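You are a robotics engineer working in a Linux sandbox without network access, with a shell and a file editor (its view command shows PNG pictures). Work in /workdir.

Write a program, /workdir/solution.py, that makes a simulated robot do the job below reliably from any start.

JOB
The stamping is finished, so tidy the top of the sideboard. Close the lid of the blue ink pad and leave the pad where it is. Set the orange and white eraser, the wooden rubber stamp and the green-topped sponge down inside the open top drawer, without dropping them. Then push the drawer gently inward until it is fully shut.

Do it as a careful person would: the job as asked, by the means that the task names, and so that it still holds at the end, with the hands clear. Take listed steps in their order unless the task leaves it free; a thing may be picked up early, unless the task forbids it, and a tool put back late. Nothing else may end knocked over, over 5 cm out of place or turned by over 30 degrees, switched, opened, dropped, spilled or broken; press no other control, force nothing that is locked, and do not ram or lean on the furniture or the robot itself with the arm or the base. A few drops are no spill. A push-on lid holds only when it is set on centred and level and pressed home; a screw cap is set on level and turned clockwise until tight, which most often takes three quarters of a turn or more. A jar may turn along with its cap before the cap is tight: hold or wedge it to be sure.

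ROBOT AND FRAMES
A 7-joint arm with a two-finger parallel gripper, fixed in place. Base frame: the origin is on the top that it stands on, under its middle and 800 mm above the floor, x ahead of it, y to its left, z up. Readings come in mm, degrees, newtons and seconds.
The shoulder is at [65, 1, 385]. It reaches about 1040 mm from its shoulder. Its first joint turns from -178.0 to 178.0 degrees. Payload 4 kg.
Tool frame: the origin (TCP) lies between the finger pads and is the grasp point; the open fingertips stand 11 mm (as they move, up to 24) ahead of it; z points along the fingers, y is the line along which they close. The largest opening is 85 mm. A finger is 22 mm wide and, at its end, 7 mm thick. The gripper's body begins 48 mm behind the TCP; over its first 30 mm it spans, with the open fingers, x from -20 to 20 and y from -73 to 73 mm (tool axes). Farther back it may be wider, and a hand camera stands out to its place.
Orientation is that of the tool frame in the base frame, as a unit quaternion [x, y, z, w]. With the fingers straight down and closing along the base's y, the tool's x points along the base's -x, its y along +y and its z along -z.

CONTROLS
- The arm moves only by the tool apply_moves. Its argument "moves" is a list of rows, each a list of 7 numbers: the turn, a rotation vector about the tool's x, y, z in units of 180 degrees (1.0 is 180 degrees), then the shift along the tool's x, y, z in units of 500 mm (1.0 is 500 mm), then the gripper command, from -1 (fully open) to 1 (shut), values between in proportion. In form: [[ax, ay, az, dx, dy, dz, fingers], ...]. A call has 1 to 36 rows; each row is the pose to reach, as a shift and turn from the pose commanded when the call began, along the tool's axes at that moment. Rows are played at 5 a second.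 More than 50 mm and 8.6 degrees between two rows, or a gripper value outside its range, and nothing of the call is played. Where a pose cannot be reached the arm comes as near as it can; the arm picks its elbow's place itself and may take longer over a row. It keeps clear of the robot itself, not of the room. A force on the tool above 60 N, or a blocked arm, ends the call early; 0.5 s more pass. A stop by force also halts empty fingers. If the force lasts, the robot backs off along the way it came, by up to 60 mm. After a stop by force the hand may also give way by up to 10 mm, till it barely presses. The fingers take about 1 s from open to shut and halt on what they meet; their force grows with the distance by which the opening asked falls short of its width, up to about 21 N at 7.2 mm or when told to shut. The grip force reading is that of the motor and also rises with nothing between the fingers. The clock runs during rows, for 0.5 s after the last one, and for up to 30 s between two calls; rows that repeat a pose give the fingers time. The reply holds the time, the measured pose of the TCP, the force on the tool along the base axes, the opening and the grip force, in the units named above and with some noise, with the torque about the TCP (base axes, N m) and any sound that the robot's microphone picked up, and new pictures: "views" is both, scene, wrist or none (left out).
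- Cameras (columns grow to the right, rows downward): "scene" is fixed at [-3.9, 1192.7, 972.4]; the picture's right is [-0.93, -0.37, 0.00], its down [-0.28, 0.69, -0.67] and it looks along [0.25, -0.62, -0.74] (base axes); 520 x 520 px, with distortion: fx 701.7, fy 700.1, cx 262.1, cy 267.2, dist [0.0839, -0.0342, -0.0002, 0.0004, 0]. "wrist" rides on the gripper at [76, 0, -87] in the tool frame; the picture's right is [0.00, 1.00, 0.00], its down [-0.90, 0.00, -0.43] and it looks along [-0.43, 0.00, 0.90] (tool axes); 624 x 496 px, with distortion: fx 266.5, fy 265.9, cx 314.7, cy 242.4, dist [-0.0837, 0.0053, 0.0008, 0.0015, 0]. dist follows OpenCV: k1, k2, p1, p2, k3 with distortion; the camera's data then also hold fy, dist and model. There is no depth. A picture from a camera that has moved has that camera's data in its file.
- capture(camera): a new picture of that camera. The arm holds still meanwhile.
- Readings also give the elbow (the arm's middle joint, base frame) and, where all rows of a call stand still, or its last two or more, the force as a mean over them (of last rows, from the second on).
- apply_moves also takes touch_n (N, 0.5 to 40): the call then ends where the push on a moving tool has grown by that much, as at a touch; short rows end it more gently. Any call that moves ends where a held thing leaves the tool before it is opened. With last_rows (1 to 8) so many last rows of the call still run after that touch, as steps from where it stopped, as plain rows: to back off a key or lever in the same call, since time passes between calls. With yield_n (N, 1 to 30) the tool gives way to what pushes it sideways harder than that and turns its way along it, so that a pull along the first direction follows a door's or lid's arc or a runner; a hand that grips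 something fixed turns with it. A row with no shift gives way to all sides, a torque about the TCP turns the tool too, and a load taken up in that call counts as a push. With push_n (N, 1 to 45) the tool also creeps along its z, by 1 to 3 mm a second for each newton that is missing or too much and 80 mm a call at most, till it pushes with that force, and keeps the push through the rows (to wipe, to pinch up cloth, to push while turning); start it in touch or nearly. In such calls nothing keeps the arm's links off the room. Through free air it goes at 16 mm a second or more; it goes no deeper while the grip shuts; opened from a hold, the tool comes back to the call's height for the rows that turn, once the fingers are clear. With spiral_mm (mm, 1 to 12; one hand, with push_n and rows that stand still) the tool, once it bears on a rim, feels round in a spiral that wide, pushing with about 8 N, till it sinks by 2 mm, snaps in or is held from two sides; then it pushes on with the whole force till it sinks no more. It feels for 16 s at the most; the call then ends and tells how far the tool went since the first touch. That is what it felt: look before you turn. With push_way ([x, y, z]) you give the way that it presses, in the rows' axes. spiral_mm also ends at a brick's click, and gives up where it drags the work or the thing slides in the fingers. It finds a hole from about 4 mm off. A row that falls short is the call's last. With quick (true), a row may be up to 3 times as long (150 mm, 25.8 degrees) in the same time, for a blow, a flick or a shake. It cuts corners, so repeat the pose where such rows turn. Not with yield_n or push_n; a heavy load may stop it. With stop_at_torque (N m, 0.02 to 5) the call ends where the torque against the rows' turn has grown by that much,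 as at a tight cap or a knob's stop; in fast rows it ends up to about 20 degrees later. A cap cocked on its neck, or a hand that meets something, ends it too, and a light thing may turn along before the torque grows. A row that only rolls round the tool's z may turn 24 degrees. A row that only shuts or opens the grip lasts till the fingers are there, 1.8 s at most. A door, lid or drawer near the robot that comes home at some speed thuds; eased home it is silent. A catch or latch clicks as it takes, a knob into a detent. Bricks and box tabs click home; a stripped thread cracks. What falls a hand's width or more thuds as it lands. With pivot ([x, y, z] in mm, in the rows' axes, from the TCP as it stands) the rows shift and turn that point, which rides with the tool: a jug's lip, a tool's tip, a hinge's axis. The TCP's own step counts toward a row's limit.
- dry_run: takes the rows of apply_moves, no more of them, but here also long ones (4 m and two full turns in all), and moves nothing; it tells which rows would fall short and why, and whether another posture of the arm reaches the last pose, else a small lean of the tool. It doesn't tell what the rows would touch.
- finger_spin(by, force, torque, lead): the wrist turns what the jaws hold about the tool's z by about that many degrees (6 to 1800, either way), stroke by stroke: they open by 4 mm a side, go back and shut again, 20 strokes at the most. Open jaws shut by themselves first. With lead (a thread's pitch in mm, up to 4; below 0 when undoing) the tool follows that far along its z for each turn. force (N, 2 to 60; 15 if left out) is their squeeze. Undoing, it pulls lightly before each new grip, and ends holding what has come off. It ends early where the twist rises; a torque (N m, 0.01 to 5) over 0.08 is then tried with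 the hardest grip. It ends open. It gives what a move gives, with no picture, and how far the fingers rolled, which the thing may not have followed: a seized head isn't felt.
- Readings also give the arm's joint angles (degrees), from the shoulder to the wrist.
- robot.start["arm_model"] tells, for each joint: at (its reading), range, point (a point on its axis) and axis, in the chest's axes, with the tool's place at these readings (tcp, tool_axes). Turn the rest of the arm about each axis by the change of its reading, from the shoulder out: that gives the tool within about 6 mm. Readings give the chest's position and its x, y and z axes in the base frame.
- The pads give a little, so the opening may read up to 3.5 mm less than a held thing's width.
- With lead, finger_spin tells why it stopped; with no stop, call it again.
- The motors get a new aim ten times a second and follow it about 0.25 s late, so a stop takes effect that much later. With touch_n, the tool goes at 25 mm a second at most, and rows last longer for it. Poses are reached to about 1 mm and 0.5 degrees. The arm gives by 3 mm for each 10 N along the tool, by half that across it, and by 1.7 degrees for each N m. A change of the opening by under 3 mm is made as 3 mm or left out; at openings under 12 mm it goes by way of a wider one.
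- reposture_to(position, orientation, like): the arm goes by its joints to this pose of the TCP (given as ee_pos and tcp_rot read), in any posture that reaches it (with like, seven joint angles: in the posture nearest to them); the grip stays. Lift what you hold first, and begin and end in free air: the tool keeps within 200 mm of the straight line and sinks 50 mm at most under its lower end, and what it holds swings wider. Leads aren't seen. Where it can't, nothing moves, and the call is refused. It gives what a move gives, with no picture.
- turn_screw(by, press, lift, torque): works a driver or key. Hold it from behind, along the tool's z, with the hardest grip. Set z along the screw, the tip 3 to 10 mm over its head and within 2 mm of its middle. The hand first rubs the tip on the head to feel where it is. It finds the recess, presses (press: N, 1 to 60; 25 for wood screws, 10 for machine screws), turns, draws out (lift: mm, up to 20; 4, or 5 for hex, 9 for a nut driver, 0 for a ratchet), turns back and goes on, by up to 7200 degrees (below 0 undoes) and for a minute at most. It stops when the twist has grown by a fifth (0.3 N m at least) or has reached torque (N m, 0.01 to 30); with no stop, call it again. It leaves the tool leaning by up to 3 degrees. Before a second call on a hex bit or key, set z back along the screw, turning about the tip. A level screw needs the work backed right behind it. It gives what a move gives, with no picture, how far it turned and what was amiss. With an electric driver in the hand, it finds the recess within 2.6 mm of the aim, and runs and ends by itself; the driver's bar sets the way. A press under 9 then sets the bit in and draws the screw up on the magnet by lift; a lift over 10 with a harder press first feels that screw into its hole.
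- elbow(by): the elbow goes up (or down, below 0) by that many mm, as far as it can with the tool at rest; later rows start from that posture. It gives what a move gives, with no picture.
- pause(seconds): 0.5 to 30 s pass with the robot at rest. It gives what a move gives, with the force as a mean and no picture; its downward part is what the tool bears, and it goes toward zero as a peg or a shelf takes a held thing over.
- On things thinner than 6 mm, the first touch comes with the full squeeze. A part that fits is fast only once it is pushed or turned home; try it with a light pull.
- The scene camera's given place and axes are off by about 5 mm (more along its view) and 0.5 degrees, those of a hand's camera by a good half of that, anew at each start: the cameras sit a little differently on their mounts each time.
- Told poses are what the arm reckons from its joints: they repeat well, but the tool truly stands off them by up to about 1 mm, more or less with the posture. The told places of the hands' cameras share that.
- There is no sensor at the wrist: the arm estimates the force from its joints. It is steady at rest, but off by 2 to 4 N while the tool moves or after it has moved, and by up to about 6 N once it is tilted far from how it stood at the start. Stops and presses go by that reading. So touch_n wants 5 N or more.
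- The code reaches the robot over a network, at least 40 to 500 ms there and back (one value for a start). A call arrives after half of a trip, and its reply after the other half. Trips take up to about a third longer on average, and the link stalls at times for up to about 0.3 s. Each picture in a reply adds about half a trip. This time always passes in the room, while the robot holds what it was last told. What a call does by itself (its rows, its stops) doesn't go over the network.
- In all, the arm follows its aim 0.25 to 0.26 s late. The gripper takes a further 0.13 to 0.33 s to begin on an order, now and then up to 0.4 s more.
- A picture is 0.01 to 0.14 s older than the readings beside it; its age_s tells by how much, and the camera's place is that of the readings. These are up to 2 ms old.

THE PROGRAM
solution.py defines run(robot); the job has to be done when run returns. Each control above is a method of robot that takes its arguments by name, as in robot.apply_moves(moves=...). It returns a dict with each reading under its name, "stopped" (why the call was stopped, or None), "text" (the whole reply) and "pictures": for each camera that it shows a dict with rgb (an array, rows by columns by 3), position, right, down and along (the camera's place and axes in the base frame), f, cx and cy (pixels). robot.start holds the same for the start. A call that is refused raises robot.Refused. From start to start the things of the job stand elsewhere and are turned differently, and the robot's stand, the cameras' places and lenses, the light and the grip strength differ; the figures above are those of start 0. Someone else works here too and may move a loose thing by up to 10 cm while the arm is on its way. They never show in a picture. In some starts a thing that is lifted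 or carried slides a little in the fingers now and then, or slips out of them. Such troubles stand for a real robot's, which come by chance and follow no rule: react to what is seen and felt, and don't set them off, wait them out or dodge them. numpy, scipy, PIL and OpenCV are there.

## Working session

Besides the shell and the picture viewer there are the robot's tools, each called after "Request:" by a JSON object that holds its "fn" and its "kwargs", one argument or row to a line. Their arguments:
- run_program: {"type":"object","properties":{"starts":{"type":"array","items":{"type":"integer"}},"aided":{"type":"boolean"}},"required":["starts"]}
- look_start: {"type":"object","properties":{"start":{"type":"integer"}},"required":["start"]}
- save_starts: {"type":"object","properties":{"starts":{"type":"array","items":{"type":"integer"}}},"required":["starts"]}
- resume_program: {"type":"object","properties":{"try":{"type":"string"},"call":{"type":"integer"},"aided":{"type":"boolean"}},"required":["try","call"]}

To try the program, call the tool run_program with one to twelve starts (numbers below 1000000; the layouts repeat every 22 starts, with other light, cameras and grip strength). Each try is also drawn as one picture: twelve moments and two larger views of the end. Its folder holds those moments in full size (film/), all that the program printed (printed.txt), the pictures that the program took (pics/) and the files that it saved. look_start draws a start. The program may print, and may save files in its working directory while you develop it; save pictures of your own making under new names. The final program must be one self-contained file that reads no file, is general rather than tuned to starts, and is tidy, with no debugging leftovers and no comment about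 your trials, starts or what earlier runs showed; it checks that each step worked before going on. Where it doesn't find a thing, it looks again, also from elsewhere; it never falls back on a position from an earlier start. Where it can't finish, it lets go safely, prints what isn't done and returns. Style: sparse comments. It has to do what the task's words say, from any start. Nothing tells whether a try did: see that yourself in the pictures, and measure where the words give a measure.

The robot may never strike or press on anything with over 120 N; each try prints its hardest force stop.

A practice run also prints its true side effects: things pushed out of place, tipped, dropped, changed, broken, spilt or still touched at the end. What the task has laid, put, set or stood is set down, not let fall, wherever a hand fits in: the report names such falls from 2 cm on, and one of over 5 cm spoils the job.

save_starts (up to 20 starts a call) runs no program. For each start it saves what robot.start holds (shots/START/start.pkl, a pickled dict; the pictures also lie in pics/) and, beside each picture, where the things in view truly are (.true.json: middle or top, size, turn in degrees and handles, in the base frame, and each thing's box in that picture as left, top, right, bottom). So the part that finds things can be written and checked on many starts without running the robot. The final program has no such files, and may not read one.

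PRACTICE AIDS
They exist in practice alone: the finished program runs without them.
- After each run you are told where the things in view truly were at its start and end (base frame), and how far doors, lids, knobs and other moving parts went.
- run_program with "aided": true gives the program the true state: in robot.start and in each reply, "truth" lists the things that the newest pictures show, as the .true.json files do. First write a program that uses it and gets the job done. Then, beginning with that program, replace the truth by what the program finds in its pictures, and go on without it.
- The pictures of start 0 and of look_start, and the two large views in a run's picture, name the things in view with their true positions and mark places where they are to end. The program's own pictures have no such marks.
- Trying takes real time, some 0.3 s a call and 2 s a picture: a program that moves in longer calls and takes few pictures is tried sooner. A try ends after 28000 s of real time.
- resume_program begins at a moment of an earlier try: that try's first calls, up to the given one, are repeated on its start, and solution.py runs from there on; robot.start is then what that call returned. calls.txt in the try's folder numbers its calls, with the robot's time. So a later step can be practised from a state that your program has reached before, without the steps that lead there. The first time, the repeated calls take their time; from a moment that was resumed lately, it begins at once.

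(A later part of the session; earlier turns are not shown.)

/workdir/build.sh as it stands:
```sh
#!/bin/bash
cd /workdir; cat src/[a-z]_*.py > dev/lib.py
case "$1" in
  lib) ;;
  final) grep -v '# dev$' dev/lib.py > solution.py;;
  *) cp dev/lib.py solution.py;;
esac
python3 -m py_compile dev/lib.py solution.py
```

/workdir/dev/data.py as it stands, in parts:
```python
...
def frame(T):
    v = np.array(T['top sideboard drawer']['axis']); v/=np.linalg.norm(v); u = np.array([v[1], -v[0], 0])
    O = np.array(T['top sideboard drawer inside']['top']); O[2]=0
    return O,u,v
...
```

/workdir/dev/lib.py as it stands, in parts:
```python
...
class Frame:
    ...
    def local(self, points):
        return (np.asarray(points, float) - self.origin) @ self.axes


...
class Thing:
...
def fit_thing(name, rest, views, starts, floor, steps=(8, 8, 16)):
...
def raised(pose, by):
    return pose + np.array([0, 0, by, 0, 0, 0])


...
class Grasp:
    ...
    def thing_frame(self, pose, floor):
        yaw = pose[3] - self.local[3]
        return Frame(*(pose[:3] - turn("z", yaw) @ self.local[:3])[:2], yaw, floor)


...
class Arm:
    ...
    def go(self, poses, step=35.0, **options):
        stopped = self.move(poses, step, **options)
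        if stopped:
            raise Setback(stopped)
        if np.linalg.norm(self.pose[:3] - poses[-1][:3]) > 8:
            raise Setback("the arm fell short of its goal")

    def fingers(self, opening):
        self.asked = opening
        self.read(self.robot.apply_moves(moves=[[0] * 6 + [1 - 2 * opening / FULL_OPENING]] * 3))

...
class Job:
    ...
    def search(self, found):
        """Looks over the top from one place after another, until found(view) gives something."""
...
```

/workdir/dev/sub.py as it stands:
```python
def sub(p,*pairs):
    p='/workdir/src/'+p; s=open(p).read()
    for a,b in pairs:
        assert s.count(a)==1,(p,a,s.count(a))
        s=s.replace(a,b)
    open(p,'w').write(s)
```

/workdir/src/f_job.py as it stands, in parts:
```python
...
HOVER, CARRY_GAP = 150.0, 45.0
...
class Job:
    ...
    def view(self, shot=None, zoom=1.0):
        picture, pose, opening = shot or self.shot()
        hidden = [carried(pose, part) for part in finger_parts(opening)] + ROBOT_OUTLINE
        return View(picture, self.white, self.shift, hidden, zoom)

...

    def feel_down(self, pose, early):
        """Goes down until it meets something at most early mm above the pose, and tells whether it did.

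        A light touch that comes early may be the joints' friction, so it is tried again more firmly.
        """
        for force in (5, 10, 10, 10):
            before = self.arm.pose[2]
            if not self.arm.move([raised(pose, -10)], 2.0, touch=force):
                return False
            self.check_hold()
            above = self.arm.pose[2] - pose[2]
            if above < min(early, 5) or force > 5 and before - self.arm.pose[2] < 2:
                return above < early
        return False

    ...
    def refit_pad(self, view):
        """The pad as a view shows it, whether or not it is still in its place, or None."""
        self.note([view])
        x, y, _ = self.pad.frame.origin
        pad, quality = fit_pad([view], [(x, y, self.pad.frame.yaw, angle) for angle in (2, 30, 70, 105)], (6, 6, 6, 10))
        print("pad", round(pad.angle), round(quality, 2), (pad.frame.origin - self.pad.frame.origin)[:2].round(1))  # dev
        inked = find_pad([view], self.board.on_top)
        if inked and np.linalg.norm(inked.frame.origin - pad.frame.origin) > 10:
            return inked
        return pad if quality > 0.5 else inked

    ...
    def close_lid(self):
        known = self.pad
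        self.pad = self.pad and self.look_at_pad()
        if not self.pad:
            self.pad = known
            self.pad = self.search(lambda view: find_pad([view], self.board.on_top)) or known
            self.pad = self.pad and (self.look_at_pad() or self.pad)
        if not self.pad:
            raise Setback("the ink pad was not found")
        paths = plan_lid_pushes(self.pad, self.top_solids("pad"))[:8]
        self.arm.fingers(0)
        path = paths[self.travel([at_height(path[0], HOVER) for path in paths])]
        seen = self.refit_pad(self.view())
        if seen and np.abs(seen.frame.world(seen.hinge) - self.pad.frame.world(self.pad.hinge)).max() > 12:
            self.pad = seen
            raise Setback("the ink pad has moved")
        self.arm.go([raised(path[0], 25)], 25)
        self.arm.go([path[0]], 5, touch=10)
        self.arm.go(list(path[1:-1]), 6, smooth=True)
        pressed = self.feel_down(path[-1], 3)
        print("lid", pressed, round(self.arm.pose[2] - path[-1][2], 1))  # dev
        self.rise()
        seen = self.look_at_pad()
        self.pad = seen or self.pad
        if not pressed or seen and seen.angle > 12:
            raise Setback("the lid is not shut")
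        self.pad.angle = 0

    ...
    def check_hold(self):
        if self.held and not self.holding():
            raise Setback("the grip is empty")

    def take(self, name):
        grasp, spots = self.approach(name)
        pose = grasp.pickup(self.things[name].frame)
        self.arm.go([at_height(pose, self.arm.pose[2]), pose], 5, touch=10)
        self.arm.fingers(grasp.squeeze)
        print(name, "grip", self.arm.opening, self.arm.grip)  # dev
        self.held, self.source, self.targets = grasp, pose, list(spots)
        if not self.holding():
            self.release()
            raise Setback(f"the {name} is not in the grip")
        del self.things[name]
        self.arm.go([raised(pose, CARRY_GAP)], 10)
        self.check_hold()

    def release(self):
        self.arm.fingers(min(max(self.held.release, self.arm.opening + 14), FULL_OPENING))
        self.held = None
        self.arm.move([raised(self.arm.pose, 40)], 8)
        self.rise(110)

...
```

Request:
{"fn": "run_program", "kwargs": {
  "starts": [132,133,134,135,136,137,138,139,141,142,144,146]
}}

```text
start 132: the program ran to its end; ended at 317 s after 141 calls; force stops 0; side effects: none; picture: runs/020_start132/film.png
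truly, at the start (base frame, mm): ink pad lid middle [520.0, 371.0, 40.0], turned to 110.2 degrees (shut 0.0, open 180.0); eraser middle [208.0, 262.0, 6.0], turned -19.0 degrees; top sideboard drawer inside top [285.0, 493.0, -224.0], turned -135.0 degrees; rubber stamp middle [408.0, 481.0, 39.0], turned 145.0 degrees; sponge middle [349.0, 382.0, 16.0]; top sideboard drawer middle [244.0, 534.0, -170.0], slid to 220.0 (shut 0.0, open 308.0)
truly, at the end (base frame, mm): ink pad lid middle [482.0, 410.0, 13.0], turned to -0.0 degrees (shut 0.0, open 180.0); top sideboard drawer middle [400.0, 378.0, -170.0], slid to -0.0 (shut 0.0, open 308.0); ink pad middle [482.0, 410.0, 6.0], turned 135.0 degrees; letter scale tare button middle [516.0, 623.0, 19.0], slid to -0.0 (shut 0.0, open 2.0); tumbler middle [496.0, 268.0, 46.0], turned -135.0 degrees; letter scale middle [615.0, 601.0, 9.0], turned -135.0 degrees; mug middle [390.0, 176.0, 48.0], turned -165.0 degrees
truly, parts that move: ink pad lid turns from 0 (shut) to 180 (open) degrees: 110.2 at the start, -0 to 110.2 on the way, -0 at the end; top sideboard drawer slides from 0 (shut) to 308 (open) mm: 220 at the start, -0 to 220 on the way, -0 at the end; letter scale tare button slides from 0 (shut) to 2 (open) mm: -0 at the start, -0 to -0 on the way, -0 at the end; middle sideboard drawer slides from 0 (shut) to 308 (open) mm: 0 at the start, 0 to 0 on the way, 0 at the end; left sideboard door turns from 0 (shut) to 108 (open) degrees: 0 at the start, 0 to 0 on the way, 0 at the end
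survey [299. 477.] 45.0 210 3 2 [-0.9  1.8 -4. ]
pad 110 0.84 [-0.8 -0.4]
pad 111 0.87 [0. 0.]
lid True -0.1
pad -2 0.95 [1.1 0. ]
eraser q 0.93 0.88 [0. 0.] p -12.0 sk 0 w 22
eraser grip 22.1 26.0
down [  3. 132.] -90 0.0 22.1 25.5
eraser in drawer [  1. 135.] 0.84
stamp q 0.87 0.82 [0.5 0.5] p 0.0 sk 0 w 32
stamp grip 31.1 26.5
down [-51. 122.] -96 -0.2 31.1 25.9
stamp in drawer [-54. 122.] 0.67
sponge q 0.97 0.97 [0. 0.] p 0.0 sk 0 w 60
sponge grip 46.5 8.1
down [78. 81.] 48 2.4 45.1 8.1
sponge in drawer [76. 82.] 0.77
drawer True -9.3 click [0.1 0.9 2. ]
elbow 205

start 133: the program ran to its end; ended at 393 s after 184 calls; force stops 0; side effects: none; picture: runs/020_start133/film.png
truly, at the start (base frame, mm): ink pad lid middle [586.0, 305.0, 40.0], turned to 110.2 degrees (shut 0.0, open 180.0); eraser middle [403.0, 246.0, 6.0], turned -12.0 degrees; top sideboard drawer inside top [285.0, 493.0, -224.0], turned -135.0 degrees; rubber stamp middle [682.0, 424.0, 39.0], turned 64.0 degrees; sponge middle [260.0, 376.0, 16.0]; top sideboard drawer middle [244.0, 534.0, -170.0], slid to 220.0 (shut 0.0, open 308.0); mug middle [456.0, 110.0, 48.0], turned -165.0 degrees; tumbler middle [562.0, 201.0, 46.0], turned -135.0 degrees; ink pad middle [548.0, 343.0, 6.0], turned 135.0 degrees
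truly, at the end (base frame, mm): ink pad lid middle [548.0, 343.0, 13.0], turned to -0.0 degrees (shut 0.0, open 180.0); top sideboard drawer middle [400.0, 378.0, -170.0], slid to -0.0 (shut 0.0, open 308.0); letter scale tare button middle [516.0, 623.0, 19.0], slid to -0.0 (shut 0.0, open 2.0); ink pad middle [548.0, 343.0, 6.0], turned 135.0 degrees; letter scale middle [615.0, 601.0, 9.0], turned -135.0 degrees
truly, parts that move: ink pad lid turns from 0 (shut) to 180 (open) degrees: 110.2 at the start, -0 to 110.2 on the way, -0 at the end; top sideboard drawer slides from 0 (shut) to 308 (open) mm: 220 at the start, -0 to 220 on the way, -0 at the end; letter scale tare button slides from 0 (shut) to 2 (open) mm: -0 at the start, -0 to -0 on the way, -0 at the end; middle sideboard drawer slides from 0 (shut) to 308 (open) mm: 0 at the start, 0 to 0 on the way, 0 at the end; desk lamp switch slides from 0 (shut) to 2 (open) mm: -0 at the start, -0 to -0 on the way, -0 at the end; right sideboard door turns from 0 (shut) to 108 (open) degrees: 0 at the start, 0 to 0 on the way, 0 at the end; left sideboard door turns from 0 (shut) to 108 (open) degrees: 0 at the start, 0 to 0 on the way, 0 at the end
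survey [298. 479.] 44.5 209 3 2 [-2.3 -0.6  4.5]
pad 110 0.82 [-0.4  1.1]
pad 108 0.9 [0.8 0. ]
lid True -0.6
pad -12 0.91 [0.  0.8]
eraser q 0.89 0.88 [ 0.5 -1. ] p -12.0 sk 0 w 22
eraser grip 22.1 29.7
down [  3. 131.] -90 -0.3 22.1 30.1
eraser in drawer [  4. 140.] 0.87
stamp q 0.85 0.82 [-0.2  0.2] p 22.0 sk 0 w 32
stamp grip 30.7 30.0
down [-126.  126.] 132 0.0 30.7 29.8
stamp in drawer [-125.  128.] 0.54
sponge not there
sponge q 0.97 0.97 [-1.  0.] p 0.0 sk 0 w 60
sponge grip 45.9 8.2
down [78. 81.] 48 4.8 45.5 7.2
sponge in drawer [77. 81.] 0.76
drawer True -11.4 click [1.2 2.  1.3]
elbow 144

start 134: the program ran to its end; ended at 312 s after 156 calls; force stops 0; side effects: none; picture: runs/020_start134/film.png
truly, at the start (base frame, mm): ink pad lid middle [518.0, -94.0, 40.0], turned to 110.2 degrees (shut 0.0, open 180.0); eraser middle [196.0, 22.0, 6.0], turned 122.0 degrees; top sideboard drawer inside top [500.0, 197.0, -224.0], turned 180.0 degrees; rubber stamp middle [604.0, 148.0, 39.0], turned 35.0 degrees; sponge middle [386.0, 30.0, 16.0]; top sideboard drawer middle [500.0, 255.0, -170.0], slid to 220.0 (shut 0.0, open 308.0); ink pad middle [518.0, -40.0, 6.0], turned 90.0 degrees; tumbler middle [428.0, -150.0, 46.0], turned 180.0 degrees; mug middle [287.0, -140.0, 48.0], turned 150.0 degrees; letter scale middle [810.0, 40.0, 9.0], turned 180.0 degrees; letter scale tare button middle [755.0, 126.0, 19.0], slid to -0.0 (shut 0.0, open 2.0)
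truly, at the end (base frame, mm): ink pad lid middle [518.0, -40.0, 13.0], turned to -0.0 degrees (shut 0.0, open 180.0); top sideboard drawer middle [500.0, 35.0, -170.0], slid to -0.0 (shut 0.0, open 308.0); letter scale tare button middle [755.0, 126.0, 19.0], slid to -0.0 (shut 0.0, open 2.0); ink pad middle [518.0, -40.0, 6.0], turned 90.0 degrees; letter scale middle [810.0, 40.0, 9.0], turned 180.0 degrees; tumbler middle [428.0, -150.0, 46.0], turned 180.0 degrees
truly, parts that move: ink pad lid turns from 0 (shut) to 180 (open) degrees: 110.2 at the start, -0 to 110.2 on the way, -0 at the end; top sideboard drawer slides from 0 (shut) to 308 (open) mm: 220 at the start, -0 to 220 on the way, -0 at the end; letter scale tare button slides from 0 (shut) to 2 (open) mm: -0 at the start, -0 to -0 on the way, -0 at the end; middle sideboard drawer slides from 0 (shut) to 308 (open) mm: 0 at the start, 0 to 0 on the way, 0 at the end; right sideboard door turns from 0 (shut) to 108 (open) degrees: 0 at the start, 0 to 0 on the way, 0 at the end; left sideboard door turns from 0 (shut) to 108 (open) degrees: 0 at the start, 0 to 0 on the way, 0 at the end
survey [500. 176.] 359.7 210 3 2 [-0.8  1.6  4. ]
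pad 110 0.9 [0.8 0.4]
pad 110 0.87 [0.  0.4]
lid True -0.4
pad -13 0.97 [ 0.8 -0.8]
eraser q 0.91 0.90 [0.5 0.5] p -22.0 sk 0 w 62
eraser grip 0.0 31.3
SETBACK stow eraser the eraser is not in the grip [203.  24. 110.  28. -22.  -0.] 76.2
eraser not there
eraser q 0.94 0.92 [1.5 0.8] p -12.0 sk 0 w 62
eraser grip 62.9 37.6
down [-99.  53.] 84 -0.2 62.9 37.2
eraser in drawer [-99.  51.] 0.61
stamp q 0.85 0.81 [0.  0.2] p 0.0 sk 0 w 32
stamp grip 30.7 38.8
down [-21. 124.] -63 -0.2 30.7 39.1
stamp in drawer [-23. 125.] 0.52
sponge q 0.96 0.97 [0.8 0. ] p 0.0 sk 0 w 60
sponge grip 45.1 8.0
down [72. 76.] 48 3.8 45.1 7.7
sponge in drawer [71. 76.] 0.77
drawer True -9.6 click [ 0.8  2.8 -0.8]
elbow 177

start 135: the program ran to its end; ended at 311 s after 150 calls; force stops 0; side effects: none; picture: runs/020_start135/film.png
truly, at the start (base frame, mm): ink pad lid middle [504.0, -144.0, 40.0], turned to 110.2 degrees (shut 0.0, open 180.0); eraser middle [252.0, -29.0, 6.0], turned -106.0 degrees; top sideboard drawer inside top [550.0, 147.0, -224.0], turned 180.0 degrees; rubber stamp middle [648.0, -150.0, 39.0], turned 65.0 degrees; sponge middle [660.0, -2.0, 16.0]; top sideboard drawer middle [550.0, 205.0, -170.0], slid to 220.0 (shut 0.0, open 308.0); mug middle [274.0, -190.0, 48.0], turned 150.0 degrees; tumbler middle [414.0, -200.0, 46.0], turned 180.0 degrees; ink pad middle [504.0, -90.0, 6.0], turned 90.0 degrees
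truly, at the end (base frame, mm): ink pad lid middle [504.0, -90.0, 13.0], turned to -0.0 degrees (shut 0.0, open 180.0); top sideboard drawer middle [550.0, -15.0, -170.0], slid to -0.0 (shut 0.0, open 308.0); letter scale tare button middle [805.0, 76.0, 19.0], slid to -0.0 (shut 0.0, open 2.0); ink pad middle [504.0, -90.0, 6.0], turned 90.0 degrees; letter scale middle [860.0, -10.0, 9.0], turned 180.0 degrees; tumbler middle [414.0, -200.0, 46.0], turned 180.0 degrees
truly, parts that move: ink pad lid turns from 0 (shut) to 180 (open) degrees: 110.2 at the start, -0 to 110.2 on the way, -0 at the end; top sideboard drawer slides from 0 (shut) to 308 (open) mm: 220 at the start, -0 to 220 on the way, -0 at the end; letter scale tare button slides from 0 (shut) to 2 (open) mm: -0 at the start, -0 to -0 on the way, -0 at the end; middle sideboard drawer slides from 0 (shut) to 308 (open) mm: 0 at the start, 0 to 0 on the way, 0 at the end; right sideboard door turns from 0 (shut) to 108 (open) degrees: 0 at the start, 0 to 0 on the way, 0 at the end; desk lamp switch slides from 0 (shut) to 2 (open) mm: -0 at the start, -0 to -0 on the way, -0 at the end; left sideboard door turns from 0 (shut) to 108 (open) degrees: 0 at the start, 0 to 0 on the way, 0 at the end
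survey [551. 127.] -0.2 210 3 2 [ 0.4 -0.1  0.1]
pad 110 0.88 [0.  1.5]
pad 110 0.85 [ 0.  -0.4]
lid True -0.4
pad -5 0.95 [0. 0.]
eraser q 0.88 0.88 [0.5 0.5] p -32.0 sk 0 w 22
eraser grip 22.1 28.9
down [-135.   48.] 42 -0.3 22.1 28.8
eraser in drawer [-144.   42.] 0.46
stamp q 0.80 0.80 [0. 0.] p 0.0 sk 0 w 32
stamp grip 31.3 28.6
down [-21. 122.] -96 0.2 31.3 28.5
stamp in drawer [-20. 125.] 0.6
sponge q 0.97 0.95 [0.  0.2] p 0.0 sk 0 w 60
sponge grip 46.0 7.8
down [72. 76.] 48 4.8 46.0 7.1
sponge in drawer [72. 75.] 0.78
drawer True -10.3 click [1.2 0.8 1.8]
elbow 199

start 136: the program ran to its end; ended at 263 s after 138 calls; force stops 0; side effects: none; picture: runs/020_start136/film.png
truly, at the start (base frame, mm): ink pad lid middle [533.0, -144.0, 40.0], turned to 110.2 degrees (shut 0.0, open 180.0); eraser middle [334.0, 19.0, 6.0], turned -122.0 degrees; top sideboard drawer inside top [500.0, 147.0, -224.0], turned 180.0 degrees; rubber stamp middle [649.0, -55.0, 39.0], turned -138.0 degrees; sponge middle [425.0, 48.0, 16.0]; top sideboard drawer middle [500.0, 205.0, -170.0], slid to 220.0 (shut 0.0, open 308.0)
truly, at the end (base frame, mm): ink pad lid middle [533.0, -90.0, 13.0], turned to -0.0 degrees (shut 0.0, open 180.0); top sideboard drawer middle [500.0, -15.0, -170.0], slid to -0.0 (shut 0.0, open 308.0); letter scale tare button middle [755.0, 76.0, 19.0], slid to -0.0 (shut 0.0, open 2.0); ink pad middle [533.0, -90.0, 6.0], turned 90.0 degrees; letter scale middle [810.0, -10.0, 9.0], turned 180.0 degrees; tumbler middle [443.0, -200.0, 46.0], turned 180.0 degrees; mug middle [303.0, -190.0, 48.0], turned 150.0 degrees
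truly, parts that move: ink pad lid turns from 0 (shut) to 180 (open) degrees: 110.2 at the start, -0 to 110.2 on the way, -0 at the end; top sideboard drawer slides from 0 (shut) to 308 (open) mm: 220 at the start, -0 to 220 on the way, -0 at the end; letter scale tare button slides from 0 (shut) to 2 (open) mm: -0 at the start, -0 to -0 on the way, -0 at the end; middle sideboard drawer slides from 0 (shut) to 308 (open) mm: 0 at the start, 0 to 0 on the way, 0 at the end; left sideboard door turns from 0 (shut) to 108 (open) degrees: 0 at the start, 0 to 0 on the way, 0 at the end
survey [500. 127.] -0.2 210 3 2 [ 2.1  1.3 -1.1]
pad 111 0.87 [0.8 0. ]
pad 111 0.86 [-0.8  0. ]
lid True -0.7
pad -3 0.94 [0. 0.]
eraser q 0.96 0.91 [-1.   0.5] p 0.0 sk 0 w 22
eraser grip 22.1 29.9
down [  6. 124.] -63 -0.5 22.1 29.9
eraser in drawer [  5. 132.] 0.88
stamp q 0.86 0.87 [0.5 0. ] p 0.0 sk 0 w 32
stamp grip 30.8 30.0
down [-54. 124.] -66 -0.5 30.8 29.7
stamp in drawer [-56. 127.] 0.67
sponge q 0.97 0.96 [-0.5 -0.5] p 0.0 sk 0 w 60
sponge grip 45.5 8.3
down [84. 91.] 39 3.1 45.5 7.2
sponge in drawer [83. 94.] 0.78
drawer True -10.3 click [1.8 0.3 3. ]
elbow 202

start 137: the program ran to its end; ended at 280 s after 150 calls; force stops 0; side effects: none; picture: runs/020_start137/film.png
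truly, at the start (base frame, mm): ink pad lid middle [489.0, 402.0, 40.0], turned to 110.2 degrees (shut 0.0, open 180.0); eraser middle [190.0, 353.0, 6.0], turned 34.0 degrees; top sideboard drawer inside top [249.0, 529.0, -224.0], turned -135.0 degrees; rubber stamp middle [320.0, 374.0, 39.0], turned 16.0 degrees; sponge middle [313.0, 513.0, 16.0]; top sideboard drawer middle [209.0, 569.0, -170.0], slid to 220.0 (shut 0.0, open 308.0); mug middle [360.0, 207.0, 48.0], turned -165.0 degrees; tumbler middle [465.0, 298.0, 46.0], turned -135.0 degrees; ink pad middle [451.0, 440.0, 6.0], turned 135.0 degrees
truly, at the end (base frame, mm): ink pad lid middle [451.0, 440.0, 13.0], turned to -0.0 degrees (shut 0.0, open 180.0); top sideboard drawer middle [364.0, 414.0, -170.0], slid to -0.0 (shut 0.0, open 308.0); ink pad middle [451.0, 440.0, 6.0], turned 135.0 degrees; letter scale tare button middle [480.0, 658.0, 19.0], slid to -0.0 (shut 0.0, open 2.0); tumbler middle [465.0, 298.0, 46.0], turned -135.0 degrees; mug middle [360.0, 207.0, 48.0], turned -165.0 degrees; letter scale middle [580.0, 636.0, 9.0], turned -135.0 degrees
truly, parts that move: ink pad lid turns from 0 (shut) to 180 (open) degrees: 110.2 at the start, -0 to 110.2 on the way, -0 at the end; top sideboard drawer slides from 0 (shut) to 308 (open) mm: 220 at the start, -0 to 220 on the way, -0 at the end; letter scale tare button slides from 0 (shut) to 2 (open) mm: -0 at the start, -0 to -0 on the way, -0 at the end; middle sideboard drawer slides from 0 (shut) to 308 (open) mm: 0 at the start, 0 to 0 on the way, 0 at the end; left sideboard door turns from 0 (shut) to 108 (open) degrees: 0 at the start, 0 to 0 on the way, 0 at the end
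survey [264. 512.] 45.2 210 3 2 [ 2.  -1.3 -2. ]
pad 110 0.88 [-0.4  0. ]
pad 111 0.86 [-0.4  0. ]
lid True -0.6
pad -11 0.97 [0.8 0. ]
eraser q 0.93 0.90 [ 0.5 -0.2] p -12.0 sk 0 w 22
eraser grip 22.0 33.6
down [  0. 132.] -96 -0.2 22.0 33.7
eraser in drawer [ -3. 132.] 0.83
stamp q 0.93 0.92 [ 0.2 -0.5] p 0.0 sk 0 w 32
stamp grip 31.2 33.7
down [-57. 127.] -90 -0.6 31.2 33.6
stamp in drawer [-60. 128.] 0.53
sponge q 0.89 0.90 [0.5 0. ] p 0.0 sk 0 w 60
sponge grip 45.6 7.8
down [66. 76.] 51 3.8 45.2 7.5
sponge in drawer [62. 76.] 0.78
drawer True -7.9 click [-1.   2.7  1. ]
elbow 85

start 138: the program ran to its end; ended at 397 s after 184 calls; force stops 0; side effects: none; picture: runs/020_start138/film.png
truly, at the start (base frame, mm): ink pad lid middle [552.0, 339.0, 40.0], turned to 110.2 degrees (shut 0.0, open 180.0); eraser middle [273.0, 465.0, 6.0], turned 134.0 degrees; top sideboard drawer inside top [249.0, 529.0, -224.0], turned -135.0 degrees; rubber stamp middle [591.0, 429.0, 39.0], turned -42.0 degrees; sponge middle [382.0, 498.0, 16.0]; top sideboard drawer middle [209.0, 569.0, -170.0], slid to 220.0 (shut 0.0, open 308.0); mug middle [423.0, 144.0, 48.0], turned -165.0 degrees; tumbler middle [528.0, 235.0, 46.0], turned -135.0 degrees; ink pad middle [514.0, 377.0, 6.0], turned 135.0 degrees
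truly, at the end (base frame, mm): ink pad lid middle [514.0, 377.0, 13.0], turned to -0.0 degrees (shut 0.0, open 180.0); top sideboard drawer middle [364.0, 414.0, -170.0], slid to -0.0 (shut 0.0, open 308.0); letter scale tare button middle [480.0, 658.0, 19.0], slid to -0.0 (shut 0.0, open 2.0); ink pad middle [514.0, 377.0, 6.0], turned 135.0 degrees; letter scale middle [580.0, 636.0, 9.0], turned -135.0 degrees
truly, parts that move: ink pad lid turns from 0 (shut) to 180 (open) degrees: 110.2 at the start, -0 to 110.2 on the way, -0 at the end; top sideboard drawer slides from 0 (shut) to 308 (open) mm: 220 at the start, -0 to 220 on the way, -0 at the end; letter scale tare button slides from 0 (shut) to 2 (open) mm: -0 at the start, -0 to -0 on the way, -0 at the end; middle sideboard drawer slides from 0 (shut) to 308 (open) mm: 0 at the start, 0 to 0 on the way, 0 at the end; left sideboard door turns from 0 (shut) to 108 (open) degrees: 0 at the start, 0 to 0 on the way, 0 at the end
survey [264. 513.] 44.5 210 3 2 [1.2 1.4 0.4]
pad 110 0.86 [1.5 2.6]
pad 109 0.9 [ 0.8 -0.8]
lid True -0.3
pad -2 0.94 [ 0.  -0.8]
eraser q 0.89 0.87 [-0.2  1. ] p -12.0 sk 0 w 22
eraser grip 22.1 24.7
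down [ -3. 132.] -93 -0.7 22.1 24.8
eraser in drawer [ -4. 135.] 0.85
stamp q 0.92 0.86 [-1.  0.] p 0.0 sk 0 w 32
stamp grip 30.7 25.4
down [-60. 124.] -63 -0.1 30.7 24.6
stamp in drawer [-63. 124.] 0.57
sponge q 0.96 0.95 [0. 0.] p 0.0 sk 0 w 60
sponge grip 45.1 8.2
down [63. 76.] 54 4.3 45.1 8.4
sponge in drawer [60. 76.] 0.77
drawer True -10.1 click [-1.1 -0.7 -0.8]
elbow 92

start 139: the program ran to its end; ended at 287 s after 142 calls; force stops 0; side effects: none; picture: runs/020_start139/film.png
truly, at the start (base frame, mm): ink pad lid middle [578.0, 375.0, 40.0], turned to 110.2 degrees (shut 0.0, open 180.0); eraser middle [247.0, 301.0, 6.0], turned 79.0 degrees; top sideboard drawer inside top [285.0, 493.0, -224.0], turned -135.0 degrees; rubber stamp middle [397.0, 541.0, 39.0], turned 179.0 degrees; sponge middle [420.0, 354.0, 16.0]; top sideboard drawer middle [244.0, 534.0, -170.0], slid to 220.0 (shut 0.0, open 308.0); mug middle [448.0, 179.0, 48.0], turned -165.0 degrees; ink pad middle [540.0, 413.0, 6.0], turned 135.0 degrees; tumbler middle [554.0, 272.0, 46.0], turned -135.0 degrees; letter scale tare button middle [515.0, 623.0, 19.0], slid to -0.0 (shut 0.0, open 2.0)
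truly, at the end (base frame, mm): ink pad lid middle [540.0, 413.0, 13.0], turned to -0.0 degrees (shut 0.0, open 180.0); top sideboard drawer middle [399.0, 378.0, -170.0], slid to -0.0 (shut 0.0, open 308.0); letter scale tare button middle [515.0, 623.0, 19.0], slid to -0.0 (shut 0.0, open 2.0); ink pad middle [540.0, 413.0, 6.0], turned 135.0 degrees; letter scale middle [615.0, 601.0, 9.0], turned -135.0 degrees; tumbler middle [554.0, 272.0, 46.0], turned -135.0 degrees; mug middle [448.0, 179.0, 48.0], turned -165.0 degrees
truly, parts that move: ink pad lid turns from 0 (shut) to 180 (open) degrees: 110.2 at the start, -0 to 110.2 on the way, -0 at the end; top sideboard drawer slides from 0 (shut) to 308 (open) mm: 220 at the start, -0 to 220 on the way, -0 at the end; letter scale tare button slides from 0 (shut) to 2 (open) mm: -0 at the start, -0 to -0 on the way, -0 at the end; middle sideboard drawer slides from 0 (shut) to 308 (open) mm: 0 at the start, 0 to 0 on the way, 0 at the end; left sideboard door turns from 0 (shut) to 108 (open) degrees: 0 at the start, 0 to 0 on the way, 0 at the end
survey [298. 479.] 45.1 210 3 2 [ 0.8 -1.1 -2.8]
pad 110 0.86 [-1.5  0.4]
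pad 110 0.85 [ 0.8 -0.4]
lid True -0.9
pad -13 0.95 [0.8 0.4]
eraser q 0.87 0.89 [0.  0.5] p -12.0 sk 0 w 22
eraser grip 22.1 27.6
down [  3. 132.] -90 0.0 22.1 27.6
eraser in drawer [  4. 139.] 0.82
stamp q 0.85 0.82 [0. 0.] p 0.0 sk 0 w 32
stamp grip 31.3 27.6
down [-51. 124.] -93 -0.2 31.3 27.7
stamp in drawer [-50. 128.] 0.71
sponge q 0.96 0.97 [0.5 0.5] p 0.0 sk 0 w 60
sponge grip 44.9 7.5
down [78. 81.] 48 4.9 44.9 6.7
sponge in drawer [75. 79.] 0.77
drawer True -12.0 click [-1.   1.3  0.5]
elbow 164

start 141: the program ran to its end; ended at 266 s after 151 calls; force stops 0; side effects: none; picture: runs/020_start141/film.png
truly, at the start (base frame, mm): ink pad lid middle [454.0, 250.0, 40.0], turned to 110.2 degrees (shut 0.0, open 180.0); eraser middle [146.0, 247.0, 6.0], turned -96.0 degrees; top sideboard drawer inside top [285.0, 493.0, -224.0], turned -135.0 degrees; rubber stamp middle [388.0, 436.0, 39.0], turned -114.0 degrees; sponge middle [284.0, 195.0, 16.0]; top sideboard drawer middle [244.0, 534.0, -170.0], slid to 220.0 (shut 0.0, open 308.0); tumbler middle [430.0, 147.0, 46.0], turned -135.0 degrees; ink pad middle [416.0, 288.0, 6.0], turned 135.0 degrees; mug middle [324.0, 55.0, 48.0], turned -165.0 degrees; letter scale middle [615.0, 601.0, 9.0], turned -135.0 degrees; letter scale tare button middle [516.0, 623.0, 19.0], slid to -0.0 (shut 0.0, open 2.0)
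truly, at the end (base frame, mm): ink pad lid middle [416.0, 288.0, 13.0], turned to -0.0 degrees (shut 0.0, open 180.0); top sideboard drawer middle [400.0, 378.0, -170.0], slid to 0.0 (shut 0.0, open 308.0); letter scale tare button middle [516.0, 623.0, 19.0], slid to -0.0 (shut 0.0, open 2.0); ink pad middle [416.0, 288.0, 6.0], turned 135.0 degrees; letter scale middle [615.0, 601.0, 9.0], turned -135.0 degrees; tumbler middle [430.0, 147.0, 46.0], turned -135.0 degrees
truly, parts that move: ink pad lid turns from 0 (shut) to 180 (open) degrees: 110.2 at the start, -0 to 110.2 on the way, -0 at the end; top sideboard drawer slides from 0 (shut) to 308 (open) mm: 220 at the start, -0 to 220 on the way, 0 at the end; letter scale tare button slides from 0 (shut) to 2 (open) mm: -0 at the start, -0 to -0 on the way, -0 at the end; right sideboard door turns from 0 (shut) to 108 (open) degrees: 0 at the start, 0 to 0 on the way, 0 at the end; middle sideboard drawer slides from 0 (shut) to 308 (open) mm: 0 at the start, 0 to 0 on the way, 0 at the end; left sideboard door turns from 0 (shut) to 108 (open) degrees: 0 at the start, 0 to 0 on the way, 0 at the end
survey [299. 477.] 44.5 209 3 2 [ 2.4  0.  -4. ]
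pad 110 0.86 [0.  0.8]
pad 110 0.84 [ 0.  -0.4]
lid True -0.8
pad -12 0.89 [0.4 0. ]
eraser q 0.86 0.86 [0.  0.5] p -12.0 sk 0 w 22
eraser grip 22.0 38.6
down [  3. 131.] -93 -0.9 22.0 38.5
eraser in drawer [  6. 142.] 0.87
stamp q 0.85 0.84 [ 0.  -0.5] p 0.0 sk 0 w 32
stamp grip 30.8 39.0
down [-51. 124.] -63 0.2 30.8 39.0
stamp in drawer [-53. 127.] 0.68
sponge q 0.97 0.97 [1.2 0. ] p 0.0 sk 0 w 60
sponge grip 44.4 7.9
down [75. 81.] 48 3.7 44.4 8.0
sponge in drawer [73. 80.] 0.77
drawer True -10.5 click [ 1.2 -2.  -1.3]
elbow 81

start 142: the program ran to its end; ended at 280 s after 150 calls; force stops 0; side effects: none; picture: runs/020_start142/film.png
truly, at the start (base frame, mm): ink pad lid middle [575.0, 371.0, 40.0], turned to 110.2 degrees (shut 0.0, open 180.0); eraser middle [299.0, 145.0, 6.0], turned 148.0 degrees; top sideboard drawer inside top [285.0, 493.0, -224.0], turned -135.0 degrees; rubber stamp middle [446.0, 490.0, 39.0], turned -166.0 degrees; sponge middle [320.0, 343.0, 16.0]; top sideboard drawer middle [244.0, 534.0, -170.0], slid to 220.0 (shut 0.0, open 308.0); ink pad middle [537.0, 409.0, 6.0], turned 135.0 degrees; letter scale tare button middle [516.0, 623.0, 19.0], slid to -0.0 (shut 0.0, open 2.0); mug middle [445.0, 176.0, 48.0], turned -165.0 degrees; tumbler middle [551.0, 268.0, 46.0], turned -135.0 degrees; letter scale middle [615.0, 601.0, 9.0], turned -135.0 degrees; marker pen middle [202.0, 500.0, -216.0], turned -50.0 degrees; marker pen cap middle [163.0, 467.0, -216.0], turned -50.0 degrees; index card middle [347.0, 559.0, -223.0], turned 135.0 degrees
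truly, at the end (base frame, mm): ink pad lid middle [537.0, 410.0, 13.0], turned to -0.0 degrees (shut 0.0, open 180.0); top sideboard drawer middle [400.0, 378.0, -170.0], slid to -0.0 (shut 0.0, open 308.0); letter scale tare button middle [516.0, 623.0, 19.0], slid to -0.0 (shut 0.0, open 2.0); ink pad middle [537.0, 410.0, 6.0], turned 135.0 degrees; letter scale middle [615.0, 601.0, 9.0], turned -135.0 degrees; tumbler middle [551.0, 268.0, 46.0], turned -135.0 degrees; mug middle [445.0, 176.0, 48.0], turned -165.0 degrees
truly, parts that move: ink pad lid turns from 0 (shut) to 180 (open) degrees: 110.2 at the start, -0 to 110.2 on the way, -0 at the end; top sideboard drawer slides from 0 (shut) to 308 (open) mm: 220 at the start, -0 to 220 on the way, -0 at the end; letter scale tare button slides from 0 (shut) to 2 (open) mm: -0 at the start, -0 to -0 on the way, -0 at the end; middle sideboard drawer slides from 0 (shut) to 308 (open) mm: 0 at the start, 0 to 0 on the way, 0 at the end; left sideboard door turns from 0 (shut) to 108 (open) degrees: 0 at the start, 0 to 0 on the way, 0 at the end
survey [300. 477.] 44.7 209 3 2 [ 1.5 -0.5  0.8]
pad 110 0.83 [ 0.8 -1.1]
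pad 111 0.86 [-0.8 -0.8]
lid True -0.2
pad -9 0.83 [0.  0.8]
eraser q 0.95 0.96 [-0.2 -1.2] p -12.0 sk 0 w 22
eraser grip 22.0 22.5
down [ -0. 131.] -99 -0.3 22.0 22.5
eraser in drawer [  1. 141.] 0.88
stamp q 0.89 0.87 [0.  0.2] p 0.0 sk 0 w 32
stamp grip 31.3 22.1
down [-57. 126.] -90 -0.3 31.3 23.4
stamp in drawer [-60. 126.] 0.65
sponge q 0.95 0.96 [ 0.8 -0.5] p 0.0 sk 0 w 60
sponge grip 46.7 7.2
down [63. 76.] 54 4.7 46.4 7.1
sponge in drawer [59. 75.] 0.76
drawer True -8.6 click [-3.   0.   2.9]
elbow 133

start 144: the program ran to its end; ended at 308 s after 141 calls; force stops 0; side effects: none; picture: runs/020_start144/film.png
truly, at the start (base frame, mm): ink pad lid middle [477.0, -144.0, 40.0], turned to 110.2 degrees (shut 0.0, open 180.0); eraser middle [273.0, -7.0, 6.0], turned -3.0 degrees; top sideboard drawer inside top [550.0, 147.0, -224.0], turned 180.0 degrees; rubber stamp middle [681.0, -121.0, 39.0], turned 97.0 degrees; sponge middle [548.0, 25.0, 16.0]; top sideboard drawer middle [550.0, 205.0, -170.0], slid to 220.0 (shut 0.0, open 308.0); ink pad middle [477.0, -90.0, 6.0], turned 90.0 degrees
truly, at the end (base frame, mm): ink pad lid middle [477.0, -90.0, 13.0], turned to -0.0 degrees (shut 0.0, open 180.0); top sideboard drawer middle [550.0, -15.0, -170.0], slid to -0.0 (shut 0.0, open 308.0); letter scale tare button middle [805.0, 76.0, 19.0], slid to -0.0 (shut 0.0, open 2.0); ink pad middle [477.0, -90.0, 6.0], turned 90.0 degrees; letter scale middle [860.0, -10.0, 9.0], turned 180.0 degrees; tumbler middle [387.0, -200.0, 46.0], turned 180.0 degrees
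truly, parts that move: ink pad lid turns from 0 (shut) to 180 (open) degrees: 110.2 at the start, -0 to 110.2 on the way, -0 at the end; top sideboard drawer slides from 0 (shut) to 308 (open) mm: 220 at the start, -0 to 220 on the way, -0 at the end; letter scale tare button slides from 0 (shut) to 2 (open) mm: -0 at the start, -0 to -0 on the way, -0 at the end
survey [551. 126.] 0.1 210 3 2 [ 1.7 -0.1 -0.8]
pad 110 0.87 [-0.4  0.4]
pad 111 0.86 [-1.5  0. ]
lid True -0.3
pad -8 0.94 [0.8 1.1]
eraser q 0.88 0.90 [0. 0.] p -12.0 sk 0 w 22
eraser grip 22.1 20.9
down [  6. 132.] -93 -0.5 22.1 20.7
eraser in drawer [  8. 136.] 0.88
stamp q 0.89 0.85 [0.2 0. ] p 0.0 sk 0 w 32
stamp grip 31.4 20.5
down [-45. 124.] -93 -0.9 31.4 21.2
stamp in drawer [-44. 125.] 0.74
sponge q 0.95 0.94 [0. 1.] p 0.0 sk 0 w 60
sponge grip 46.1 8.0
down [81. 81.] 48 4.5 45.4 6.7
sponge in drawer [80. 78.] 0.77
drawer True -8.7 click [ 2.   2.  -2.6]
elbow 205

start 146: the program ran to its end; ended at 274 s after 147 calls; force stops 0; side effects: none; picture: runs/020_start146/film.png
truly, at the start (base frame, mm): ink pad lid middle [407.0, 274.0, 40.0], turned to 110.2 degrees (shut 0.0, open 180.0); eraser middle [13.0, 245.0, 6.0], turned 37.0 degrees; top sideboard drawer inside top [214.0, 493.0, -224.0], turned -135.0 degrees; rubber stamp middle [282.0, 388.0, 39.0], turned -147.0 degrees; sponge middle [233.0, 228.0, 16.0]; top sideboard drawer middle [173.0, 534.0, -170.0], slid to 220.0 (shut 0.0, open 308.0)
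truly, at the end (base frame, mm): ink pad lid middle [368.0, 312.0, 13.0], turned to -0.0 degrees (shut 0.0, open 180.0); top sideboard drawer middle [329.0, 378.0, -170.0], slid to -0.0 (shut 0.0, open 308.0); letter scale tare button middle [445.0, 623.0, 19.0], slid to -0.0 (shut 0.0, open 2.0); ink pad middle [368.0, 312.0, 6.0], turned 135.0 degrees; letter scale middle [545.0, 601.0, 9.0], turned -135.0 degrees; tumbler middle [383.0, 170.0, 46.0], turned -135.0 degrees
truly, parts that move: ink pad lid turns from 0 (shut) to 180 (open) degrees: 110.2 at the start, -0 to 110.2 on the way, -0 at the end; top sideboard drawer slides from 0 (shut) to 308 (open) mm: 220 at the start, -0 to 220 on the way, -0 at the end; letter scale tare button slides from 0 (shut) to 2 (open) mm: -0 at the start, -0 to -0 on the way, -0 at the end; middle sideboard drawer slides from 0 (shut) to 308 (open) mm: 0 at the start, 0 to 0 on the way, 0 at the end; right sideboard door turns from 0 (shut) to 108 (open) degrees: 0 at the start, 0 to 0 on the way, 0 at the end; left sideboard door turns from 0 (shut) to 108 (open) degrees: 0 at the start, 0 to 0 on the way, 0 at the end
survey [228. 478.] 44.8 210 3 2 [ 2.2 -2.4  0.6]
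pad 110 0.91 [1.1 0.4]
pad 111 0.88 [-0.8 -0.8]
lid True -0.2
pad 0 0.95 [ 0.4 -1.1]
eraser q 0.84 0.71 [0.  0.5] p -32.0 sk 20 w 22
eraser grip 22.1 39.3
down [-111.   51.] 36 -0.9 22.1 40.0
eraser in drawer [-131.   38.] 0.66
stamp q 0.88 0.86 [0.  0.2] p 0.0 sk 0 w 32
stamp grip 31.2 39.9
down [-15. 127.] -90 0.1 31.2 39.9
stamp in drawer [-17. 129.] 0.68
sponge q 0.96 0.96 [-0.8 -0.2] p 0.0 sk 0 w 60
sponge grip 45.1 7.8
down [81. 88.] 39 4.4 45.1 7.4
sponge in drawer [80. 92.] 0.79
drawer True -10.2 click [-1.7 -0.8  2.1]
elbow 170
```

```bash
cd /workdir; for d in runs/020*; do echo "$d DRY $(grep -c DRY $d/trace.txt) thud $(grep thud $d/trace.txt | cut -d' ' -f1,4 | tr '\n' ';') stops $(grep -c stopped $d/trace.txt) maxq5 $(python - $d/trace.txt <<'E'
import sys,re
q=[eval(re.search(r'q (\[.*?\])',l).group(1)) for l in open(sys.argv[1]) if ' q [' in l]
print(max(abs(x[4]) for x in q), 'minq6',min(x[5] for x in q),'maxq7',max(abs(x[6]) for x in q),'maxq3',max(abs(x[2]) for x in q), 'flips', sum(abs(x[4])>90 and x[5]<0 for x in q))
E
)"; done; for s in 137 138 141; do grep -E " w ([0-9]{2}|1[0-2][0-9]) f" -B1 runs/020_start$s/trace.txt | cut -c1-110 | head -12; echo; done
```

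```text
runs/020_start132 DRY 0 thud 78.7 39,; stops 6 maxq5 46 minq6 3 maxq7 138 maxq3 36 flips 0
runs/020_start133 DRY 0 thud 91.8 41,; stops 5 maxq5 161 minq6 -51 maxq7 142 maxq3 56 flips 11
runs/020_start134 DRY 0 thud 76.2 39,; stops 5 maxq5 32 minq6 0 maxq7 145 maxq3 52 flips 0
runs/020_start135 DRY 0 thud  stops 5 maxq5 46 minq6 14 maxq7 143 maxq3 39 flips 0
runs/020_start136 DRY 0 thud 63.1 38,; stops 5 maxq5 45 minq6 -12 maxq7 143 maxq3 39 flips 0
runs/020_start137 DRY 0 thud 70.6 39,; stops 5 maxq5 43 minq6 24 maxq7 142 maxq3 31 flips 0
runs/020_start138 DRY 0 thud 114.5 41,; stops 5 maxq5 36 minq6 24 maxq7 149 maxq3 46 flips 0
runs/020_start139 DRY 0 thud 72.5 38,; stops 5 maxq5 37 minq6 21 maxq7 141 maxq3 40 flips 0
runs/020_start141 DRY 0 thud 67.6 38,; stops 5 maxq5 52 minq6 -6 maxq7 152 maxq3 35 flips 0
runs/020_start142 DRY 0 thud 69.4 39,; stops 5 maxq5 57 minq6 7 maxq7 142 maxq3 41 flips 0
runs/020_start144 DRY 0 thud 75.7 39,; stops 5 maxq5 48 minq6 3 maxq7 146 maxq3 37 flips 0
runs/020_start146 DRY 0 thud 65.8 39,; stops 6 maxq5 34 minq6 -8 maxq7 134 maxq3 43 flips 0
3.1 [422, 182, 258, 180, -0, 0] q [4, 27, -31, 106, 17, 51, 137] w 0 f [-0.2, -0.2, 0] o 85.1 0.1  None
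4.4 [422, 182, 257, 180, -0, 0] q [11, 25, -22, 107, 12, 50, 142] w 107 f [1.9, 0.5, 1.2] o 85.1 0.1  None
5.4 [393, 218, 257, 166, 1, 0] q [18, 25, -19, 107, 9, 51, 124] w 128 f [2.8, -0.2, 1.8] o 85.1 0.0  None
6.3 [393, 218, 257, 166, 1, 0] q [18, 25, -19, 107, 9, 51, 125] w 128 f [2.8, -0.5, 1.7] o 85.1 0.0  None

3.9 [360, 108, 279, 180, -0, 0] q [-18, 17, -46, 119, 16, 50, 142] w 0 f [0, -0.1, -0.1] o 85.1 0.0  None
5.7 [360, 108, 279, 180, -0, 0] q [-8, 14, -33, 119, 10, 49, 149] w 117 f [-0.7, -0.6, -1] o 85.1 0.1  None
7.1 [333, 144, 280, 166, 2, -0] q [-0, 14, -32, 120, 8, 50, 130] w 128 f [-1.1, -0.1, -1.1] o 85.1 0.0  None
8.6 [334, 144, 279, 166, 2, -0] q [-1, 14, -32, 120, 8, 50, 130] w 128 f [-1, -0.4, -1] o 85.1 0.1  None
--
85.7 [515, 330, 189, 34, 3, -0] q [34, 44, -4, 83, 4, 50, -5] w 136 f [-1.3, 0.5, -1.4] o 0.0 20.4  None
87.2 [522, 327, 190, 47, 1, 0] q [31, 46, -8, 79, 7, 54, 8] w 116 f [-1.3, 0.1, -0.1] o 0.0 19.9  None
88.7 [529, 327, 189, 61, -1, -0] q [30, 49, -11, 74, 10, 60, 19] w 107 f [-0.2, -0.2, -0.1] o 0.0 19.4  None
90.1 [537, 326, 190, 74, -3, -0] q [29, 50, -13, 71, 14, 63, 30] w 103 f [-0.8, 1, -0.1] o 0.0 20.1  None
91.5 [544, 324, 190, 88, -6, 0] q [29, 52, -15, 67, 18, 67, 41] w 100 f [-0.1, 0, -0.1] o 0.0 19.7  None
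93.2 [544, 324, 190, 88, -6, 0] q [33, 52, -7, 67, 11, 66, 45] w 123 f [-0.3, -0.3, -1.4] o 0.0 20.1  None
94.5 [552, 322, 189, 101, -9, 0] q [34, 52, -8, 66, 16, 67, 55] w 125 f [-0.4, -0.5, -0.1] o 0.0 20.2  None
```

View /workdir/runs/020_start134/film.png

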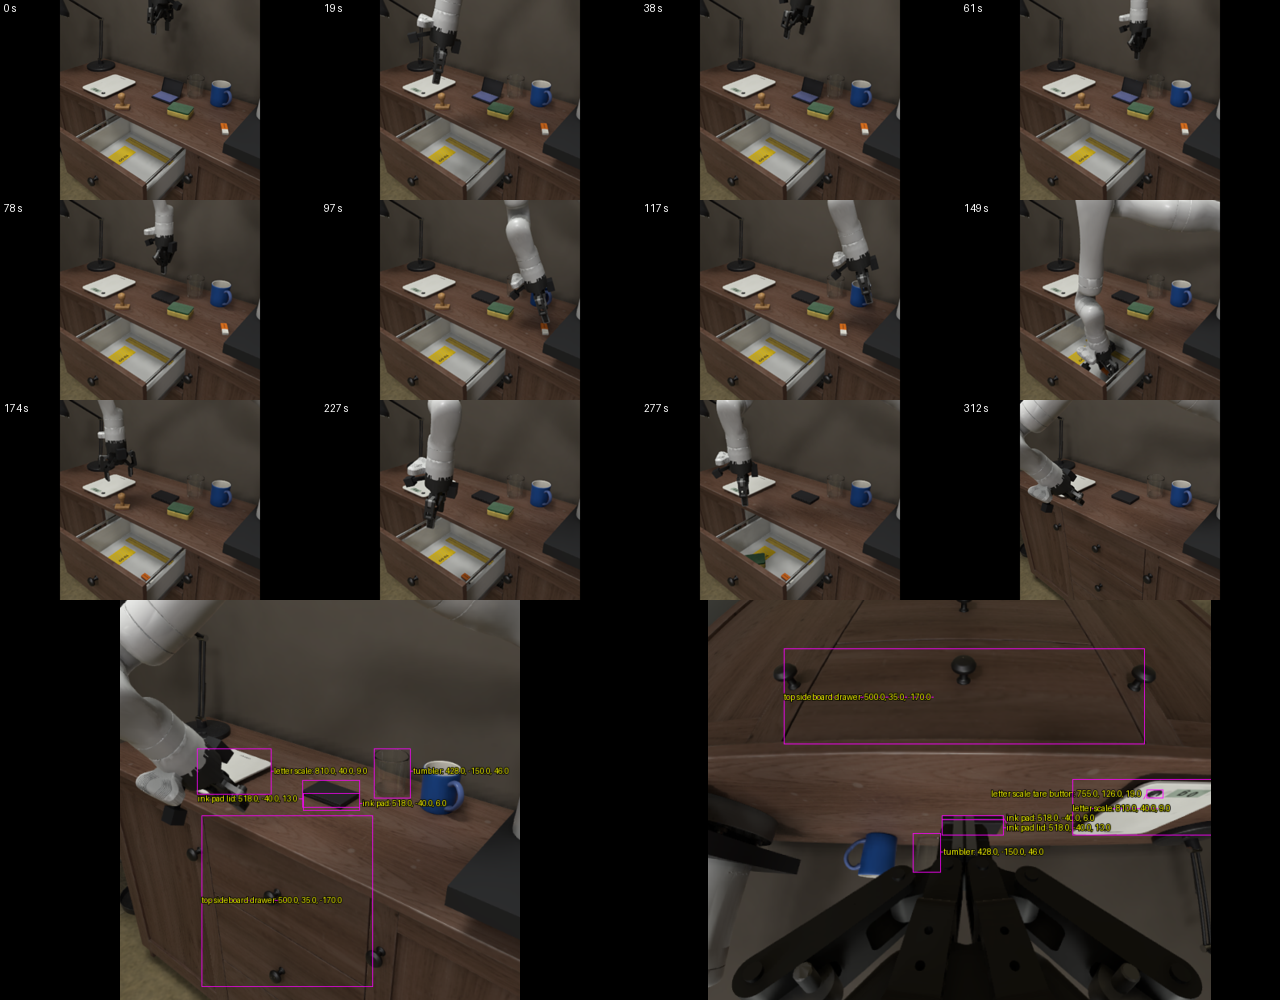

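```bash
cd /workdir/dev; python - <<'E'
from sub import sub
sub('f_job.py',
('''        self.arm.go(list(path[1:-1]), 6, smooth=True)
        pressed = self.feel_down(path[-1], 3)
''','''        self.arm.go([*path[1:-1], raised(path[-1], 9)], 6, smooth=True)
        pressed = self.feel_down(path[-1], 3, 0.7)
'''),
('''    def feel_down(self, pose, early):''','''    def feel_down(self, pose, early, step=2.0):'''),
('''[raised(pose, -10)], 2.0, touch=force)''','''[raised(pose, -10)], step, touch=force)'''),
('''        print("lid", pressed, round(self.arm.pose[2] - path[-1][2], 1))  # dev
''','''        print("lid", pressed, round(self.arm.pose[2] - path[-1][2], 1), self.arm.heard)  # dev
'''),
('''        self.arm.fingers(grasp.squeeze)
''','''        self.peek(self.things[name])  # dev
        self.arm.fingers(grasp.squeeze)
'''),
('''        self.arm.go([raised(pose, CARRY_GAP)], 10)
        self.check_hold()
''','''        self.arm.go([raised(pose, CARRY_GAP)], 10)
        self.check_hold()
        self.name = name; self.peek(Thing(name, grasp.rest, grasp.thing_frame(self.arm.pose, self.arm.pose[2] - grasp.local[2])))  # dev

    def peek(self, thing):  # dev
        seen = fit_thing(thing.name, thing.rest, [self.view()], [(*thing.frame.origin[:2], thing.frame.yaw)], thing.frame.origin[2], (4, 4, 8))  # dev
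        print("  peek %.2f" % seen.quality, thing.frame.local(seen.frame.origin)[:2].round(), round(seen.frame.yaw - thing.frame.yaw), end="")  # dev
'''),
('''        self.check_hold()
        self.arm.go([raised(pose, 35)], 10, touch=15)
''','''        self.check_hold()
        self.peek(Thing(self.name, self.held.rest, self.held.thing_frame(self.arm.pose, self.arm.pose[2] - self.held.local[2])))  # dev
        self.arm.go([raised(pose, 35)], 10, touch=15)
'''),
('''        print("pad", round(pad.angle), round(quality, 2), (pad.frame.origin - self.pad.frame.origin)[:2].round(1))  # dev
''','''        print("pad", round(pad.angle), round(quality, 2), end="; ")  # dev
'''))
E
cd ..; ./build.sh
```

```text
(no output)
```

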